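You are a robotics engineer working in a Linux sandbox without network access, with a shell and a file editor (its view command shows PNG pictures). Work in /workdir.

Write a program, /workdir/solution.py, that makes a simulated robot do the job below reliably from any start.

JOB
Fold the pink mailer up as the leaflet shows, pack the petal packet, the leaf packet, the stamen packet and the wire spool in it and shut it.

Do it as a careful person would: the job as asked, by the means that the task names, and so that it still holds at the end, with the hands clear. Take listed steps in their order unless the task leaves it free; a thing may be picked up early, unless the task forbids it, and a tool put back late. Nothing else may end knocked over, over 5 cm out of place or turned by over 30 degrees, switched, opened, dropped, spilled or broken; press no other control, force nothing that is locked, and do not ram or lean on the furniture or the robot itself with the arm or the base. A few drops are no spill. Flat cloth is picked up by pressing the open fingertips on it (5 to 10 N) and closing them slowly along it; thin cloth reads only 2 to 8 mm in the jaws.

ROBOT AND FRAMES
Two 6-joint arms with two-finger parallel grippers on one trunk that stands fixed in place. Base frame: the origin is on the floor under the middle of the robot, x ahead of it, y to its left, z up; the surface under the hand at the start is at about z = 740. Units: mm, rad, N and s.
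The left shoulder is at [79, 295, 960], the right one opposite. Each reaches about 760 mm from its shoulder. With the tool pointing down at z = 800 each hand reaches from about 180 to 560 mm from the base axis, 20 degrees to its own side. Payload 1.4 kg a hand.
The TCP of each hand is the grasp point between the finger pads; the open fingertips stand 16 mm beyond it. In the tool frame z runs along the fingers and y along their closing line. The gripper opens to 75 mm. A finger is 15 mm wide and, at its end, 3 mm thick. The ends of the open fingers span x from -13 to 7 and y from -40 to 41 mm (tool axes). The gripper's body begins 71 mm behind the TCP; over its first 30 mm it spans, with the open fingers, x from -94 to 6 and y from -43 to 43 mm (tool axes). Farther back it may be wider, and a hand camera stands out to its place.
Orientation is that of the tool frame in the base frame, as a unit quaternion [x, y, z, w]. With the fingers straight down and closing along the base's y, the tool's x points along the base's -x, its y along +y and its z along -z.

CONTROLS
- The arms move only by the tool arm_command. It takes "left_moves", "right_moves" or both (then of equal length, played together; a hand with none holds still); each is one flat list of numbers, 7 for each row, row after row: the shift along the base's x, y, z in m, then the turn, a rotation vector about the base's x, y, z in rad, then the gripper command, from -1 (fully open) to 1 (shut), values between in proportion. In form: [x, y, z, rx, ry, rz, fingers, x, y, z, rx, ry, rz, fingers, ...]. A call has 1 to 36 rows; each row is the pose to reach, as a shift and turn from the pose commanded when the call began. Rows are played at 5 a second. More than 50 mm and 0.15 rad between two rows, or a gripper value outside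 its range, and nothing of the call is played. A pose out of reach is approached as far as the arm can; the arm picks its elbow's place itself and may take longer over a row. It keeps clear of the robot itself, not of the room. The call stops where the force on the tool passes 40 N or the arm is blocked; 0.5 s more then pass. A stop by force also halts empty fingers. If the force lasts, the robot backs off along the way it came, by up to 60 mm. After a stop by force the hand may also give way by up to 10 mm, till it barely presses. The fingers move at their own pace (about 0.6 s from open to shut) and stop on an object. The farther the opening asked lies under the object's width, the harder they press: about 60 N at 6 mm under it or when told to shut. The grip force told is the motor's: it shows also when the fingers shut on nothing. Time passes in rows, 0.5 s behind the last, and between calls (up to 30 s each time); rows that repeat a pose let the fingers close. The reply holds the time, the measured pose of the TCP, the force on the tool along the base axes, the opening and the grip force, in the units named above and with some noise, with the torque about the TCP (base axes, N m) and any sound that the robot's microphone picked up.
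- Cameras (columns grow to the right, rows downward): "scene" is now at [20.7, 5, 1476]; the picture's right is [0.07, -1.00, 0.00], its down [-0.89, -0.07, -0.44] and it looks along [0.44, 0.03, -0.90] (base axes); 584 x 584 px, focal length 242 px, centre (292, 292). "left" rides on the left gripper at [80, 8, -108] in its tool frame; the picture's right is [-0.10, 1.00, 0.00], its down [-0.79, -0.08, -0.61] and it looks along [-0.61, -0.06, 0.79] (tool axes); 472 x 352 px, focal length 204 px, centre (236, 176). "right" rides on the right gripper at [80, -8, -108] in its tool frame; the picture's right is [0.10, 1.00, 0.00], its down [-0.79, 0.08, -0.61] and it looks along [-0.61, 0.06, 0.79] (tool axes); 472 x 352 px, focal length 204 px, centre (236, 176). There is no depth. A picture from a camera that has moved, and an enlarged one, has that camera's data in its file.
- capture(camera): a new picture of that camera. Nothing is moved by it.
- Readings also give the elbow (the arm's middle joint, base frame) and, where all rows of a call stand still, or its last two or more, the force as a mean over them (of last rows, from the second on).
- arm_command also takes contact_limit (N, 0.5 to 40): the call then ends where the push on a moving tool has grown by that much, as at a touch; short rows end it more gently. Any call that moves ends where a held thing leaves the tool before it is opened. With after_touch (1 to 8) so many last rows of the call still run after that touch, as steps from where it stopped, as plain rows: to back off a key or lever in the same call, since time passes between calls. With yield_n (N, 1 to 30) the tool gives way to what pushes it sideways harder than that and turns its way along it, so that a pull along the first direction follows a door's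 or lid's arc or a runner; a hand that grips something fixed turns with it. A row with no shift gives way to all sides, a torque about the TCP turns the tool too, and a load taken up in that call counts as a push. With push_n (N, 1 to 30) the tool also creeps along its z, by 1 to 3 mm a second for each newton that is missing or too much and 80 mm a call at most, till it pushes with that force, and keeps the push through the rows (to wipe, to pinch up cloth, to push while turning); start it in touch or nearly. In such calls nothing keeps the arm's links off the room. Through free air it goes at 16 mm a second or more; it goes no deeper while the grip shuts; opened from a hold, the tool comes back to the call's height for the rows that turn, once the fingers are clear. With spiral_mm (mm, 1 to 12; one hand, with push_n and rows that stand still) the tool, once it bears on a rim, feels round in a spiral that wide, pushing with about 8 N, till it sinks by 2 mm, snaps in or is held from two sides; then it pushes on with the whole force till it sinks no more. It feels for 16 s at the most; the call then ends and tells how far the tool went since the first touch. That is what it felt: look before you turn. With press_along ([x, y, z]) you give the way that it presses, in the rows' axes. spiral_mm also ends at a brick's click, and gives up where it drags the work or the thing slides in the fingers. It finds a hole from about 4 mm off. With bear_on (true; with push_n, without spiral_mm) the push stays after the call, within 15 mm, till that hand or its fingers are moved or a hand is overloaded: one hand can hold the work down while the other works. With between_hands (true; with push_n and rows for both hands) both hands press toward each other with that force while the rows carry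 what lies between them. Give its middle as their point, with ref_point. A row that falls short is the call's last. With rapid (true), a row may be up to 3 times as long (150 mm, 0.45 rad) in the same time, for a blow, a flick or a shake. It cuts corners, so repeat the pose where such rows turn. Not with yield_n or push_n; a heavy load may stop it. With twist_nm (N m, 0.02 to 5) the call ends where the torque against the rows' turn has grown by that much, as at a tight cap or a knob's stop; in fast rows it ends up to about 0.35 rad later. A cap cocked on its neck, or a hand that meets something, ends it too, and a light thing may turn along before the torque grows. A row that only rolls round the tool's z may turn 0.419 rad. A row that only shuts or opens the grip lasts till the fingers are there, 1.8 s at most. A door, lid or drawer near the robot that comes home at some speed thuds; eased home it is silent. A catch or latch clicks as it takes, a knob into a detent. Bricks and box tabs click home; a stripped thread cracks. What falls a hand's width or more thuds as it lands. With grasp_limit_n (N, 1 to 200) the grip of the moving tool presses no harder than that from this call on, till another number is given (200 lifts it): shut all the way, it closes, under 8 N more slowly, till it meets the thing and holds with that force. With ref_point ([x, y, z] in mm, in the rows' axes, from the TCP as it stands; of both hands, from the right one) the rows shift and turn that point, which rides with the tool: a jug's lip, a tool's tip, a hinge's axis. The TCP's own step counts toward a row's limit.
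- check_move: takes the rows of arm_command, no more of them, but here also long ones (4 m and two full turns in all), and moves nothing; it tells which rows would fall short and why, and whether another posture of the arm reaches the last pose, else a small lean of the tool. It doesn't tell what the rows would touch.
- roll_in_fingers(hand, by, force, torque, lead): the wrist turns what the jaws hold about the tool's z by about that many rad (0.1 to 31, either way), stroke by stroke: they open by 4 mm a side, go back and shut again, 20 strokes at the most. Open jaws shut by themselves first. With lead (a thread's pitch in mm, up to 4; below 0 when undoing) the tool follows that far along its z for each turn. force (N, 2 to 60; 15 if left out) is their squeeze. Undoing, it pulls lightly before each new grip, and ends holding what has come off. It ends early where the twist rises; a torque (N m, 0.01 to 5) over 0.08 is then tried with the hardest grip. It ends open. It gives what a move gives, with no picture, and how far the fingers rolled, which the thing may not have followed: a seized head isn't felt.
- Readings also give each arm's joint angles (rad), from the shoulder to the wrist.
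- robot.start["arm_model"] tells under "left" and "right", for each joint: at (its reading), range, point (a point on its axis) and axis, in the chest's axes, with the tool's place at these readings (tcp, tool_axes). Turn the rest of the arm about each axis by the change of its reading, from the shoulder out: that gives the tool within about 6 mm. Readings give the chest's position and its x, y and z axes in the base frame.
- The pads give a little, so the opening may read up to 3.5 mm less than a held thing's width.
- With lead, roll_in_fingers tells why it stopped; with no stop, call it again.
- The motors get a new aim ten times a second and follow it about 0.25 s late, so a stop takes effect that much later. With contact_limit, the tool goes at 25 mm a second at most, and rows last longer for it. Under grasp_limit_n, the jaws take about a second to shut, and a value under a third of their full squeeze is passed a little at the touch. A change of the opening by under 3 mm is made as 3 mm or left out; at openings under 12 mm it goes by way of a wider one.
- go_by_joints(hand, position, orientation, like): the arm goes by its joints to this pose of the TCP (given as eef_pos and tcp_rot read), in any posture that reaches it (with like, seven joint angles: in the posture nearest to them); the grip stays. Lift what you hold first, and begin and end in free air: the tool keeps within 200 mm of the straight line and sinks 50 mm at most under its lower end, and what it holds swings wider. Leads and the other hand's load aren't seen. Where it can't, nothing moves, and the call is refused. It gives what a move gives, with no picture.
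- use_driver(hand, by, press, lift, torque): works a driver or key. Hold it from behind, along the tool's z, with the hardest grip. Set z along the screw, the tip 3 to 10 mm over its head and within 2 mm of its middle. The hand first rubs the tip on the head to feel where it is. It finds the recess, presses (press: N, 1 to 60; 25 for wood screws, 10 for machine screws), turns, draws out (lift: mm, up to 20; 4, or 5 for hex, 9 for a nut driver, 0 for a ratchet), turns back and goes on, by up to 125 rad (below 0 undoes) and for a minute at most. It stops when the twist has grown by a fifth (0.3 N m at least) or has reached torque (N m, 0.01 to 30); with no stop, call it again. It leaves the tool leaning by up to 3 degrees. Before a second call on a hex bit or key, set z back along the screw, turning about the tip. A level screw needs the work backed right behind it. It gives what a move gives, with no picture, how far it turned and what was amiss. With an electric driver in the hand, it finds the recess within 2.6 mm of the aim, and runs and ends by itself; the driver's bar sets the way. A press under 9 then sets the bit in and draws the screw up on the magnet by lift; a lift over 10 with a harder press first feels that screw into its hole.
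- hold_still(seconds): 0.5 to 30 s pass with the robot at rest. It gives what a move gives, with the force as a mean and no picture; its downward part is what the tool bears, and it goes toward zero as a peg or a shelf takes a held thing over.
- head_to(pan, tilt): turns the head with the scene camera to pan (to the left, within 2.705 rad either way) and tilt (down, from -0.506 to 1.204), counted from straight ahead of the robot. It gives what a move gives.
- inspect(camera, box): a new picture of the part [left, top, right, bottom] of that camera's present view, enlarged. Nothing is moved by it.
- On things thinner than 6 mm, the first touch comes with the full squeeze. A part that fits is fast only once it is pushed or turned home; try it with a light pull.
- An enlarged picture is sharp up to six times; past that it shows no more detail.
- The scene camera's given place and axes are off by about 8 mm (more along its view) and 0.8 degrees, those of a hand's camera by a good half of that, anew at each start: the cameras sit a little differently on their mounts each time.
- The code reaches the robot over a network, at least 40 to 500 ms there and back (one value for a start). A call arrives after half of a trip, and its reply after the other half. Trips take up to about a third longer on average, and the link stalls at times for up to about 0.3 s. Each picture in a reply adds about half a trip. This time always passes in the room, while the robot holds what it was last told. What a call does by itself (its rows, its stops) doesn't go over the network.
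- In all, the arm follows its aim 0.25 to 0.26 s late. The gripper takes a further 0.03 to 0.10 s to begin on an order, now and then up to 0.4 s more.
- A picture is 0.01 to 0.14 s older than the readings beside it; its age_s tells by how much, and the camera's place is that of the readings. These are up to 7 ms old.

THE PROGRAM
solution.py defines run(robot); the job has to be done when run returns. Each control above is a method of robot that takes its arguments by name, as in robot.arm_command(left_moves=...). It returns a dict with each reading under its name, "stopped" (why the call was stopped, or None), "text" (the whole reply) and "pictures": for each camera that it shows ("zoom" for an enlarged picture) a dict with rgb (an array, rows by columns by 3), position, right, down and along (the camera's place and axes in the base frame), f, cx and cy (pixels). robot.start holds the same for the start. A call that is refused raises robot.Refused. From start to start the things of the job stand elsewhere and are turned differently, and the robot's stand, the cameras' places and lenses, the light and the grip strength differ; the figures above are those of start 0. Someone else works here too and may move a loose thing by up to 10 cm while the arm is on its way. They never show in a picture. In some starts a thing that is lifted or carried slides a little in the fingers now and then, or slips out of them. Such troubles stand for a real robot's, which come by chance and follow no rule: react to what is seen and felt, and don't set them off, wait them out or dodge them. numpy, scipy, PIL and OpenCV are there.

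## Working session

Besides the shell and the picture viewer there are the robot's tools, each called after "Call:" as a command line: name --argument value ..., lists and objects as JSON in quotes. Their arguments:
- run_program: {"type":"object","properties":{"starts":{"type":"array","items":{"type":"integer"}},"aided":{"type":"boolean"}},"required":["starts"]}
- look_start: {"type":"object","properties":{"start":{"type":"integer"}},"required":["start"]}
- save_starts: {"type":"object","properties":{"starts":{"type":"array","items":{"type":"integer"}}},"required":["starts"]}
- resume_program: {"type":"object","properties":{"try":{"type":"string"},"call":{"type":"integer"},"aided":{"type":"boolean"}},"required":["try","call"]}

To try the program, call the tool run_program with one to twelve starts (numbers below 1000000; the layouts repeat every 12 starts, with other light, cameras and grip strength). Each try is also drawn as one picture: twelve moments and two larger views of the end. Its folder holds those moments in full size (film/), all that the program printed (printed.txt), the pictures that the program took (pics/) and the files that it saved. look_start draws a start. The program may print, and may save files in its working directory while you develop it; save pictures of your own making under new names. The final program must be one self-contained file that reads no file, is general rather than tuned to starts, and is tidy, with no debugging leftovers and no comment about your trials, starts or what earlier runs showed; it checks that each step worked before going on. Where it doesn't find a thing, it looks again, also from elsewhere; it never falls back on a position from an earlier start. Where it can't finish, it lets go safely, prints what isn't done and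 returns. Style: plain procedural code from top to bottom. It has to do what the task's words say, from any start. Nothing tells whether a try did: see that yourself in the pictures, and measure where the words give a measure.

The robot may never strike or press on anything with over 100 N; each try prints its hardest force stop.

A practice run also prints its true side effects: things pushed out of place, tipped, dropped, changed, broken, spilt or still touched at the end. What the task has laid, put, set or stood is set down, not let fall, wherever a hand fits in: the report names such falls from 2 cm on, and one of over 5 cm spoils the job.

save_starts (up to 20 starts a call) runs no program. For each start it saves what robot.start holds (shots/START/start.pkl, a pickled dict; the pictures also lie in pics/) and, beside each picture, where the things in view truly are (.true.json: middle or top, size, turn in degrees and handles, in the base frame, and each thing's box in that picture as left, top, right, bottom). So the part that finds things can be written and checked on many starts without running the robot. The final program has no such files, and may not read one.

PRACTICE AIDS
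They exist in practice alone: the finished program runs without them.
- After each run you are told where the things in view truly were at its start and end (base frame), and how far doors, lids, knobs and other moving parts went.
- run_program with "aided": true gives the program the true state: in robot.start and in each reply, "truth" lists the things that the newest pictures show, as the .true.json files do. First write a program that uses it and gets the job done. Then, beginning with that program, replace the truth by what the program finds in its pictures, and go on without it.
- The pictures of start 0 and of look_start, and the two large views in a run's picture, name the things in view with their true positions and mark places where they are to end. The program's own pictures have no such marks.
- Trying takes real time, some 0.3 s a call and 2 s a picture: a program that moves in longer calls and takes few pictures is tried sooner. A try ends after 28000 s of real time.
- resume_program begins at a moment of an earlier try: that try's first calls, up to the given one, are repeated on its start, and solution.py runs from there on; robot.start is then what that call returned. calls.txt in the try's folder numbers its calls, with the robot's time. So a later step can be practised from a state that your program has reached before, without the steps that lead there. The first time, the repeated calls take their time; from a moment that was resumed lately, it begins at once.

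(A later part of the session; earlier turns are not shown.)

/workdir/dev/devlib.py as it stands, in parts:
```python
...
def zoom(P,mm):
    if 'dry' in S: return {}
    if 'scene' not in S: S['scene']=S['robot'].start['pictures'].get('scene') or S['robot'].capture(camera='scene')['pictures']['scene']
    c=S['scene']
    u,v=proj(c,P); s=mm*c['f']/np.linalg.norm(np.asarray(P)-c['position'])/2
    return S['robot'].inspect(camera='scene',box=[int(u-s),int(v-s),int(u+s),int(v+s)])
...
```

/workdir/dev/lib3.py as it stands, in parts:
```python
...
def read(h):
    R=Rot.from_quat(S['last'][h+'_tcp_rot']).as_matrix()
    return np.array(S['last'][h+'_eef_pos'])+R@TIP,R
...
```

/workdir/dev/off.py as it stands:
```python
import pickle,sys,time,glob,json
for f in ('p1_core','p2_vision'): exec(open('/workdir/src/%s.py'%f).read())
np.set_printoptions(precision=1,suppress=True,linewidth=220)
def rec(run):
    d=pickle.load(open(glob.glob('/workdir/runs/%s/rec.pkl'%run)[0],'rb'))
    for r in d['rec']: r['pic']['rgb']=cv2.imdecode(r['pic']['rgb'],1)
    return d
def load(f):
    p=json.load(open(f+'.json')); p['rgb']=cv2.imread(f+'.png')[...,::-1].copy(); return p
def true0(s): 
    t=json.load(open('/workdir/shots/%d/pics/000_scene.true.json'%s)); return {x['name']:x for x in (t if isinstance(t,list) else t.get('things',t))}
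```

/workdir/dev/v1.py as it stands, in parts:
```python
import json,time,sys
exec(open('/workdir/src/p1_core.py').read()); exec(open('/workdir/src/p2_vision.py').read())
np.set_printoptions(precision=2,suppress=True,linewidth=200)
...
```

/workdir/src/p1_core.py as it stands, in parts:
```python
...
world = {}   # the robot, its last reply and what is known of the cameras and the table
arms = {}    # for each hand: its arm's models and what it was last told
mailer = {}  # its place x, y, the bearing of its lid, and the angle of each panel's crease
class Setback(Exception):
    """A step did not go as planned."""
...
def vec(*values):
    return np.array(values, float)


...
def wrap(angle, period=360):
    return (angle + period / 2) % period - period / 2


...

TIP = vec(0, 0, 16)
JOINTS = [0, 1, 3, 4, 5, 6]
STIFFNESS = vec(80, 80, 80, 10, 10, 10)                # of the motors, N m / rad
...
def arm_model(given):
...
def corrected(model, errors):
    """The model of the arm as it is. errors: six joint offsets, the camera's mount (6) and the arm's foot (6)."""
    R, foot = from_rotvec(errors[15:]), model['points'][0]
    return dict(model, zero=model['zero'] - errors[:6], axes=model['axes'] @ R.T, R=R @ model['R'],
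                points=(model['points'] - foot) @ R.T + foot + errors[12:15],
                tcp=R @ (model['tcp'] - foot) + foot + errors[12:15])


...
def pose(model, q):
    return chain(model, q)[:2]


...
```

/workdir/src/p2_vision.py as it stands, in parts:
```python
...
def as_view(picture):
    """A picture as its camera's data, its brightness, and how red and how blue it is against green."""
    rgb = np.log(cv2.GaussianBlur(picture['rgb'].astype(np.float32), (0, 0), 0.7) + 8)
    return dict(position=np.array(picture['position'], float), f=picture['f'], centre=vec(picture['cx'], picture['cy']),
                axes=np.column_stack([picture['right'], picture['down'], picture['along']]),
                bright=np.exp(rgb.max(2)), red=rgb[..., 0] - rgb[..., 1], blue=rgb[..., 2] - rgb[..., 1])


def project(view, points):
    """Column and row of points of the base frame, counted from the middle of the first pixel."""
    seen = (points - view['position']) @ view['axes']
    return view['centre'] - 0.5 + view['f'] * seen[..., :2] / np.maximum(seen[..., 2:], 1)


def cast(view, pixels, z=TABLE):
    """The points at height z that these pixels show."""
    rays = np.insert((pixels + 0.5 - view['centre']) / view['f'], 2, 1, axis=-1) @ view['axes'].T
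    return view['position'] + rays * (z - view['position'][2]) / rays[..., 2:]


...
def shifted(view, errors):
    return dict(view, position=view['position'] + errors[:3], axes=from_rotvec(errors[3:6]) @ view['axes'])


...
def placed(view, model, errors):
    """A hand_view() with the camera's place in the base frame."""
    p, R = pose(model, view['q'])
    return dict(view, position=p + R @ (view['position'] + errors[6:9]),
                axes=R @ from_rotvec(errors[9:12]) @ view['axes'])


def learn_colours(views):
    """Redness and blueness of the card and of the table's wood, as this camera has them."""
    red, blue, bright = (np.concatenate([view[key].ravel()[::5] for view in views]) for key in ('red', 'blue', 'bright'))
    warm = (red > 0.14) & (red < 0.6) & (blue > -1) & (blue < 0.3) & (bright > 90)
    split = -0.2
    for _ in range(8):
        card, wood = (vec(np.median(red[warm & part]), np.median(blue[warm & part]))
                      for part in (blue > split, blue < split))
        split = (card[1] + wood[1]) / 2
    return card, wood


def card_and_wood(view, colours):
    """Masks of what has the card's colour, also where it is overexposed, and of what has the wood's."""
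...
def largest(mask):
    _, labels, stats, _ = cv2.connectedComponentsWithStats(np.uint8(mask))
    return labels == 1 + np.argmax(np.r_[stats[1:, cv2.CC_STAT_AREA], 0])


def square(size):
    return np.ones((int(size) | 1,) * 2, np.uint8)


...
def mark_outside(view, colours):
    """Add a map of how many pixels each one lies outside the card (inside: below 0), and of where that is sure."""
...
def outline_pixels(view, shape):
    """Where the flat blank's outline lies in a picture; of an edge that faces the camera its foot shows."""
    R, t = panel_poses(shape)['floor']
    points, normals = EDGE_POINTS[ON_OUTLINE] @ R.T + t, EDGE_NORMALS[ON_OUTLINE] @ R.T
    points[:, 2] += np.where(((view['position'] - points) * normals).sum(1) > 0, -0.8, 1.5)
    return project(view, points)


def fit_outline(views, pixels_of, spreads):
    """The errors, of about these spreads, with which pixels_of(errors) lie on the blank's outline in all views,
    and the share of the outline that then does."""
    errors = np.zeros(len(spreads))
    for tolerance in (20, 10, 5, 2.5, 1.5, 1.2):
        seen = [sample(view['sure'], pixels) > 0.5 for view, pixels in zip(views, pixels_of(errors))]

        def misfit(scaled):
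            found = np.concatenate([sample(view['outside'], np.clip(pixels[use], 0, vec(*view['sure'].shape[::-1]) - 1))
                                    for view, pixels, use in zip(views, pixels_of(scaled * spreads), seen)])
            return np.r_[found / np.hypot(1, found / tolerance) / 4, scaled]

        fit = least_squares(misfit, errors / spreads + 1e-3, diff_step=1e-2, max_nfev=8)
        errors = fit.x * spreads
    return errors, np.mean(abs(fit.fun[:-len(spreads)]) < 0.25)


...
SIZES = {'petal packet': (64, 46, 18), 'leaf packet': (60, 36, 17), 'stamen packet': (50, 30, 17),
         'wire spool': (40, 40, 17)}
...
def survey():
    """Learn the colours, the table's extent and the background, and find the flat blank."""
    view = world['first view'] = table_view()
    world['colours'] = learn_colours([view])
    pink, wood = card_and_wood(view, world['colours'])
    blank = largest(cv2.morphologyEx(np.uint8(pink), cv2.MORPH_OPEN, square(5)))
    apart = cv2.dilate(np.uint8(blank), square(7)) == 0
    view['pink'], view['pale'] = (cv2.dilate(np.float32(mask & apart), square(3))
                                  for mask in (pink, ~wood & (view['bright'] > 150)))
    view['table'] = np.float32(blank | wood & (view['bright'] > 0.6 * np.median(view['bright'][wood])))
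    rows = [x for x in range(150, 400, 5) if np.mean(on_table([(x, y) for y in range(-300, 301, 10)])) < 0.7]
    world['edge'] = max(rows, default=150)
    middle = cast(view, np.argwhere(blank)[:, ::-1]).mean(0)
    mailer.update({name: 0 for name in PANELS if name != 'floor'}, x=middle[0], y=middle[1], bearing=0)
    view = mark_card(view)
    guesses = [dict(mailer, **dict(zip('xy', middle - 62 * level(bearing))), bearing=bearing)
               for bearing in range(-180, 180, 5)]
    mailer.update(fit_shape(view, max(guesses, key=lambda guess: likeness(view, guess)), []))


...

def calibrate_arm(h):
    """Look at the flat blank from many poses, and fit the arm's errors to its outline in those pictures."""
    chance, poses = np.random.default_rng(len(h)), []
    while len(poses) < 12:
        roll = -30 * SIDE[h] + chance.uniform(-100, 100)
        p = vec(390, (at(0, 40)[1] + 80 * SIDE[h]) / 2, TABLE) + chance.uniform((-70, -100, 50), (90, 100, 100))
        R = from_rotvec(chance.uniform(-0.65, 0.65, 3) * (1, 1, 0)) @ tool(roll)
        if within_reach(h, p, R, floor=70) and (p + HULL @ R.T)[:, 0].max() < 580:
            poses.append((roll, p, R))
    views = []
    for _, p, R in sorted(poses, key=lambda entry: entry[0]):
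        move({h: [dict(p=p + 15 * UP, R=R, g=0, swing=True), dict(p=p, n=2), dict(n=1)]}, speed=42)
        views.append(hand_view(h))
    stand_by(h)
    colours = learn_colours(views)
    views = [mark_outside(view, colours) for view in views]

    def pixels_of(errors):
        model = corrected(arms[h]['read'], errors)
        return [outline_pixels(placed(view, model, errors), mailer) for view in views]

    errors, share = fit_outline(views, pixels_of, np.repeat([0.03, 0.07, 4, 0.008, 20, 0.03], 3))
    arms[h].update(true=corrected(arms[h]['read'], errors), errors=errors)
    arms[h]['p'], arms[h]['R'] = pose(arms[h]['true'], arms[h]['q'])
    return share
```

```bash
cd /workdir; grep -n "def frame\|def hand\|def unit" dev/lib3.py; sed -n 82,95p dev/lib3.py; python3 - <<'E'
import re
s=open('/workdir/src/p2_vision.py').read()
s=s.replace('''def learn_colours(views):
    """Redness and blueness of the card and of the table's wood, as this camera has them."""
    red, blue, bright = (np.concatenate([view[key].ravel()[::5] for view in views]) for key in ('red', 'blue', 'bright'))
''','''def over_table(view, far):
    """The mask of a picture's part that shows the room in front of the robot, up to x = far."""
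    x, y, _ = cast(view, np.indices(view['red'].shape)[::-1].T).T
    return (x > 150) & (x < far) & (abs(y) < 500)


def learn_colours(views):
    """Redness and blueness of the card and of the table's wood, as this camera has them."""
    red, blue, bright = np.hstack([np.array([view['red'], view['blue'], view['bright']])[:, over_table(view, 640)]
                                   for view in views])
''')
s=s.replace('''def fit_outline(views, pixels_of, spreads):
    """The errors, of about these spreads, with which pixels_of(errors) lie on the blank's outline in all views,
    and the share of the outline that then does."""''','''def fit_outline(views, pixels_of, spreads, other_misfits=lambda errors: ()):
    """The errors, of about these spreads, with which pixels_of(errors) lie on the blank's outline in all views,
    and the share of the outline that then does."""''')
s=s.replace("return np.r_[found / np.hypot(1, found / tolerance) / 4, scaled]","return np.r_[found / np.hypot(1, found / tolerance) / 4, other_misfits(scaled * spreads), scaled]")
s=s.replace("blank = largest(cv2.morphologyEx(np.uint8(pink), cv2.MORPH_OPEN, square(5)))","blank = largest(cv2.morphologyEx(np.uint8(pink & over_table(view, 780)), cv2.MORPH_OPEN, square(5)))")
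s=s.replace('''def calibrate_arm(h):
    """Look at the flat blank from many poses, and fit the arm's errors to its outline in those pictures."""
    chance''','''def fingertip_pixel(views):
    """Where the shut fingers end in a hand's pictures: they are what stays dark in all of them."""
    left, top = np.int32(project(views[0], APEX)) - 30
    bright = np.max([view['bright'][top:top + 60, left:left + 60] for view in views], axis=0)
    rows, columns = np.nonzero(largest(bright < (np.median(bright[:10]) + np.median(bright[-5:, 25:35])) / 2))
    return vec(left + columns[rows < rows.min() + 4].mean(), top + rows.min() - 0.5)


def fit_arm(h, views):
    """The arm's errors that fit the blank's outline and the fingertips in its pictures, and the share that fits."""
    tip, colours = fingertip_pixel(views), learn_colours([placed(view, arms[h]['read'], np.zeros(18)) for view in views])
    views = [mark_outside(view, colours) for view in views]

    def pixels_of(errors):
        model = corrected(arms[h]['read'], errors)
        return [outline_pixels(placed(view, model, errors), mailer) for view in views]

    def tip_misfit(errors):
        return 3 * np.tanh((project(shifted(views[0], errors[6:12]), APEX) - tip) / 2)

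    return fit_outline(views, pixels_of, np.repeat([0.03, 0.07, 4.5, 0.008, 20, 0.03], 3), tip_misfit)


def calibrate_arm(h):
    """Look at the flat blank from many poses, and fit the arm's errors to those pictures."""
    chance''')
s=s[:s.index("    colours = learn_colours(views)\n    views = [mark_outside(view, colours) for view in views]\n\n    def pixels_of(errors):\n        model = corrected(arms[h]['read'], errors)\n        return [outline_pixels(placed(view, model, errors), mailer) for view in views]\n\n    errors, share")]+'''    errors, share = fit_arm(h, views)
    if share < 0.7:
        raise Setback(f'the {h} hand did not see the mailer where it was expected')
    arms[h].update(true=corrected(arms[h]['read'], errors), errors=errors)
    arms[h]['p'], arms[h]['R'] = pose(arms[h]['true'], arms[h]['q'])


'''
open('/workdir/src/p2_vision.py','w').write(s)
s=open('/workdir/src/p1_core.py').read()
s=s.replace("TIP = vec(0, 0, 16)\n","TIP = vec(0, 0, 16)                                    # the point between the fingertips, from the TCP\nAPEX = vec(4.5, 0, 0)                                  # their corner that the hand's camera sees, from that point\n")
open('/workdir/src/p1_core.py','w').write(s)
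E
cat > dev/v5.py <<'E'
exec(open('/workdir/dev/off.py').read())
for s in range(12):
    pic=load(sorted(glob.glob('/workdir/runs/041_start%d/pics/*zoom.png'%s))[0][:-4]); v=as_view(pic); T=true0(s)
    table_view=lambda:v; t=time.time(); survey(); m=T['pink mailer']
    print(s,world['edge'],np.array(world['colours']).ravel()*100,vec(mailer['x'],mailer['y'],mailer['bearing']),m['centre'][:2],wrap(m['yaw']+90),'|',*[(int(T[n]['centre'][0]),int(T[n]['centre'][1]),int(T[n]['yaw'])) if n in T else None for n in SIZES])
E
python3 dev/v5.py
```

```text
17:def unit(v): v=np.asarray(v,float); return v/np.linalg.norm(v)
24:def frame(z,y):
26:def hand(az=0,lean_to=0,lean=0):
def expand(h,way,speed):
    a=S[h]; out=[]; p0,R0,g0,F0,q,at=a['p'],a['R'],a['g'],a['F'],a['qd'],a['at']
    for w in way:
        p,R,g,F=np.asarray(w.get('p',p0),float)+w.get('by',0),w.get('R',R0),w.get('g',g0),np.asarray(w.get('F',F0),float)
        at=np.asarray(w.get('at',at),float); rv=rvec(R@R0.T); sp=w.get('v',speed); q0=q
        turn=np.linalg.norm(rv)
        if w.get('swing'): q1=solve(h,p,R)[0]; turn=max(turn,np.abs(q1-q0).max()); a['off']=np.zeros(6)
        n=w.get('n') or int(max(1,np.ceil(np.linalg.norm(p-p0)/sp),np.ceil(turn/min(0.13,sp*0.008))))
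        ts=list(np.arange(1,n+1)/n)
        if w is way[-1] and 'n' not in w and np.linalg.norm(p-p0)/n+200*turn/n>8: ts[-1:]=1-V(.4,.12,0)/n
        for t in ts:
            k=t*n; pk,Rk=p0+(p-p0)*t,Rot.from_rotvec(rv*t).as_matrix()@R0
            if w.get('swing') and t<1: q=q0+(q1-q0)*t; Rk=fk(a['t'],q)[1]
            q,e,er=ik(a['t'],pk,Rk,q)
0 210 [ 22.6   7.3  17.3 -34.7] [364.2  86.2   1.5] [365.0, 81.0] 1.0 | (385, 404, -99) (489, 312, 140) (276, -341, 123) (445, -329, -89)
1 210 [ 37.2  -3.3  29.4 -43.8] [390.6  23.  -82.5] [392.0, 17.0] -83.0 | (461, 209, -44) (343, 247, 144) (327, -395, -92) (249, -177, -5)
2 210 [ 25.2  -0.8  21.  -41.6] [ 495.8  -90.7 -174. ] [496.0, -92.0] -174.0 | (310, 100, -113) (493, 305, -118) (354, -412, 56) (276, -437, -152)
3 215 [ 32.   -1.6  25.4 -45. ] [ 401.1   29.2 -155.5] [392.0, 37.0] -155.0 | (334, 346, 26) (482, 262, 82) (596, -251, -68) (393, -253, 167)
4 260 [ 32.1   0.   24.6 -41.4] [459.5 -81.8   1. ] [457.0, -83.0] 3.0 | (401, 248, -6) (579, 212, -8) (587, -330, -20) (418, -429, 154)
5 220 [ 31.8   1.1  24.6 -40.4] [389.7  22.1  28. ] [375.0, 28.0] 27.0 | (414, 375, 166) (560, 277, -22) (419, -349, -17) (609, -137, 54)
6 310 [ 31.1   4.   22.4 -36.1] [478.1 -54.3 -20. ] [472.0, -49.0] -19.0 | (362, 204, 80) (599, 268, -51) (490, -348, 105) (378, -328, -147)
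7 295 [ 35.   -8.4  26.8 -49.1] [465.6 -75.6 -36. ] [469.0, -69.0] -36.0 | (461, 170, 114) (555, 212, -96) (414, -343, 97) (666, -404, 68)
8 195 [ 27.5   5.8  17.9 -33.6] [348.8 -24.  -85. ] [336.0, -20.0] -83.0 | (299, 227, -92) (505, 178, -134) (447, -442, -155) (223, -444, 158)
9 200 [ 35.6  -2.7  26.1 -42.9] [376.4  -8.5 -43. ] [390.0, -11.0] -43.0 | (468, 311, 5) (357, 245, 74) (286, -356, 32) (362, -353, 48)
10 210 [ 31.2   1.   22.6 -41.5] [327.4  96.   -5. ] [338.0, 95.0] -6.0 | (455, 385, -42) (326, 397, -118) (490, -230, -122) (298, -198, -51)
11 210 [ 25.3  -1.4  18.3 -42.7] [382.4 -32.2 -78. ] [376.0, -20.0] -78.0 | (261, 221, -69) (398, 224, 54) (590, -398, -154) (343, -364, -127)
```

```bash
cd /workdir; cat > dev/v4.py <<'E'
exec(open('/workdir/dev/off.py').read())
for s in (0,2,3,6,7,8,10):
    d=rec('041_start%d'%s)
    for h in HANDS:
        m=arm_model(d['start']['arm_model'][h]); arms[h]=dict(read=m); rs=[r for r in d['rec'] if r['kind']==h]; mailer.update(rs[0]['mailer']); vs=[]
        for r in rs:
            v=as_view(r['pic']); p,R=pose(m,r['motors'][h]); vs.append(dict(v,position=(v['position']-p)@R,axes=R.T@v['axes'],q=r['q'][h]))
        e0=d['errors'][h]; t=time.time(); e,sh=fit_arm(h,vs); tip=fingertip_pixel(vs)
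        dd=np.array([pose(corrected(m,e),v['q'])[0]-pose(corrected(m,e0),v['q'])[0] for v in vs])
        print(s,h[0],'old res',project(shifted(vs[0],e0[6:12]),APEX)-tip,'new',project(shifted(vs[0],e[6:12]),APEX)-tip,'share %.2f'%sh,'dp',dd.mean(0),dd.std(0),e[6:9],'%.0fs'%(time.time()-t))
E
python3 dev/v4.py
```

```text
0 l old res [-1.  -1.1] new [-0.5 -0.5] share 0.86 dp [0.  0.2 0.3] [0.2 0.1 0.1] [-3.7 -0.  -0. ] 3s
0 r old res [ 0.6 -0. ] new [ 0.3 -0. ] share 0.91 dp [ 0.  -0.1  0. ] [0.1 0.1 0. ] [-2.8 -0.5  1. ] 3s
2 l old res [-1.7 -1.4] new [-1.  -0.7] share 0.87 dp [0.  0.3 0.7] [0.2 0.2 0.1] [-1.2 -2.   9.3] 3s
2 r old res [0.5 1.8] new [0.2 0.9] share 0.85 dp [-0.2  0.  -0.4] [0.2 0.1 0.1] [-4.9 -1.5  3.1] 3s
3 l old res [-1. -3.] new [-0.4 -2.3] share 0.92 dp [0.  0.2 0.6] [0.2 0.1 0. ] [-4.4 -1.9  8.6] 3s
3 r old res [ 0.8 -0.2] new [ 0.4 -0.1] share 0.91 dp [ 0.  -0.1  0. ] [0.1 0.1 0. ] [-2.4 -4.4  1. ] 3s
6 l old res [-1.9 -0.8] new [-1.  -0.5] share 0.87 dp [-0.2  0.2  0.3] [0.3 0.1 0.1] [-11.9  -7.8  10. ] 3s
6 r old res [0.7 0.1] new [ 0.3 -0.1] share 0.87 dp [ 0.  -0.1 -0.2] [0.1 0.  0.1] [ 2.4 -2.6  3.5] 3s
7 l old res [-0.4  0. ] new [-0.2 -0. ] share 0.94 dp [ 0.   0.1 -0. ] [0.1 0.  0. ] [ 4.3 -4.4 -1.7] 3s
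7 r old res [0.4 1.1] new [0.2 0.6] share 0.91 dp [-0.1  0.1 -0.4] [0.1 0.  0.1] [-5.2 -0.2  2.6] 3s
8 l old res [-1.3  0.2] new [-0.7  0. ] share 0.89 dp [-0.   0.2 -0.1] [0.2 0.1 0.1] [ 2.2  1.1 -3.1] 3s
8 r old res [-0.2  2.2] new [-0.1  1.3] share 0.93 dp [ 0.1  0.3 -0.7] [0.1 0.1 0.1] [  0.6   2.3 -10.6] 3s
10 l old res [-1.6 -1.7] new [-0.7 -0.6] share 0.90 dp [0.  0.4 0.7] [0.3 0.1 0.1] [ 3.1 -4.2 -3. ] 3s
10 r old res [0.3 1.7] new [0.1 1. ] share 0.93 dp [ 0.1  0.  -0.6] [0.1 0.  0. ] [-1.1  1.4  9.6] 3s
```

```bash
cd /workdir; sed -n 24,25p dev/lib3.py; python3 - <<'E'
s=open('/workdir/src/p2_vision.py').read()
a=s.index("def fingertip_pixel"); b=s.index("def calibrate_arm")
s=s[:a]+s[b:]
s=s.replace("    errors, share = fit_arm(h, views)\n",'''    colours = learn_colours([placed(view, arms[h]['read'], np.zeros(18)) for view in views])
    views = [mark_outside(view, colours) for view in views]

    def pixels_of(errors):
        model = corrected(arms[h]['read'], errors)
        return [outline_pixels(placed(view, model, errors), mailer) for view in views]

    errors, share = fit_outline(views, pixels_of, np.repeat([0.03, 0.07, 5, 0.008, 20, 0.03], 3))
''').replace("errors=errors)\n    arms[h]['p']","errors=errors, colours=colours)\n    arms[h]['p']")
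s=s.replace(", other_misfits=lambda errors: ()","").replace("other_misfits(scaled * spreads), ","")
open('/workdir/src/p2_vision.py','w').write(s)
s=open('/workdir/src/p1_core.py').read()
s=s.replace("APEX = vec(4.5, 0, 0)                                  # their corner that the hand's camera sees, from that point\n","")
open('/workdir/src/p1_core.py','w').write(s)
E
cat > dev/v6.py <<'E'
exec(open('/workdir/dev/off.py').read())
# colours of the things against the wood, in scene and hand pictures
for s in (0,2,3,5,6,7,8,9,10,11):
    d=rec('041_start%d'%s); r=d['rec'][0]; v=as_view(r['pic']); c,w=learn_colours([v]); out=[]
    for n,key,sg in (('petal packet','red',1),('leaf packet','red',-1),('stamen packet','blue',-1),('wire spool','blue',1)):
        x,y=np.int32(project(v,np.array(r['truth'][n]['centre']))); sl=np.s_[y-20:y+20,x-20:x+20]; o=np.argsort(-sg*v[key][sl].ravel())[8:30]
        out.append(100*(vec(v['red'][sl].ravel()[o].mean(),v['blue'][sl].ravel()[o].mean())-w))
    m=over_table(v,640)&card_and_wood(v,(c,w))[1]
    print(s,*[o.round() for o in out],'wood',(100*(np.percentile(v['red'][m],[1,99])-w[0])).round(),(100*(np.percentile(v['blue'][m],[1,99])-w[1])).round())
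E
python3 dev/v6.py
```

```text
def frame(z,y):
    z=unit(z); y=np.asarray(y,float); y=unit(y-z*(y@z)); return np.column_stack([np.cross(y,z),y,z])
0 [93. 50.] [-73. -43.] [  4. -76.] [-55.  81.] wood [-6. 10.] [-8. 18.]
2 [90. 44.] [-66. -42.] [  11. -127.] [-54.  83.] wood [-6. 16.] [-13.  18.]
3 [116.  36.] [-75. -48.] [   7. -104.] [-65.  92.] wood [-9. 13.] [-15.  19.]
5 [104.  55.] [-74. -49.] [   4. -107.] [-57.  83.] wood [-10.  14.] [-17.  18.]
6 [104.  47.] [-73. -57.] [  11. -102.] [-59.  85.] wood [-12.  70.] [-25.  20.]
7 [107.  49.] [-73. -38.] [  3. -84.] [-41.  71.] wood [-14.  49.] [-9. 20.]
8 [113.  47.] [-70. -50.] [   8. -117.] [-67.  89.] wood [-4.  9.] [-12.  15.]
9 [103.  52.] [-73. -40.] [   3. -122.] [-59.  88.] wood [-10.  13.] [-12.  18.]
10 [109.  53.] [-65. -33.] [   5. -102.] [-63.  91.] wood [-8. 10.] [-11.  19.]
11 [110.  39.] [-64. -31.] [  9. -96.] [-56.  83.] wood [-8. 29.] [-12.  19.]
```

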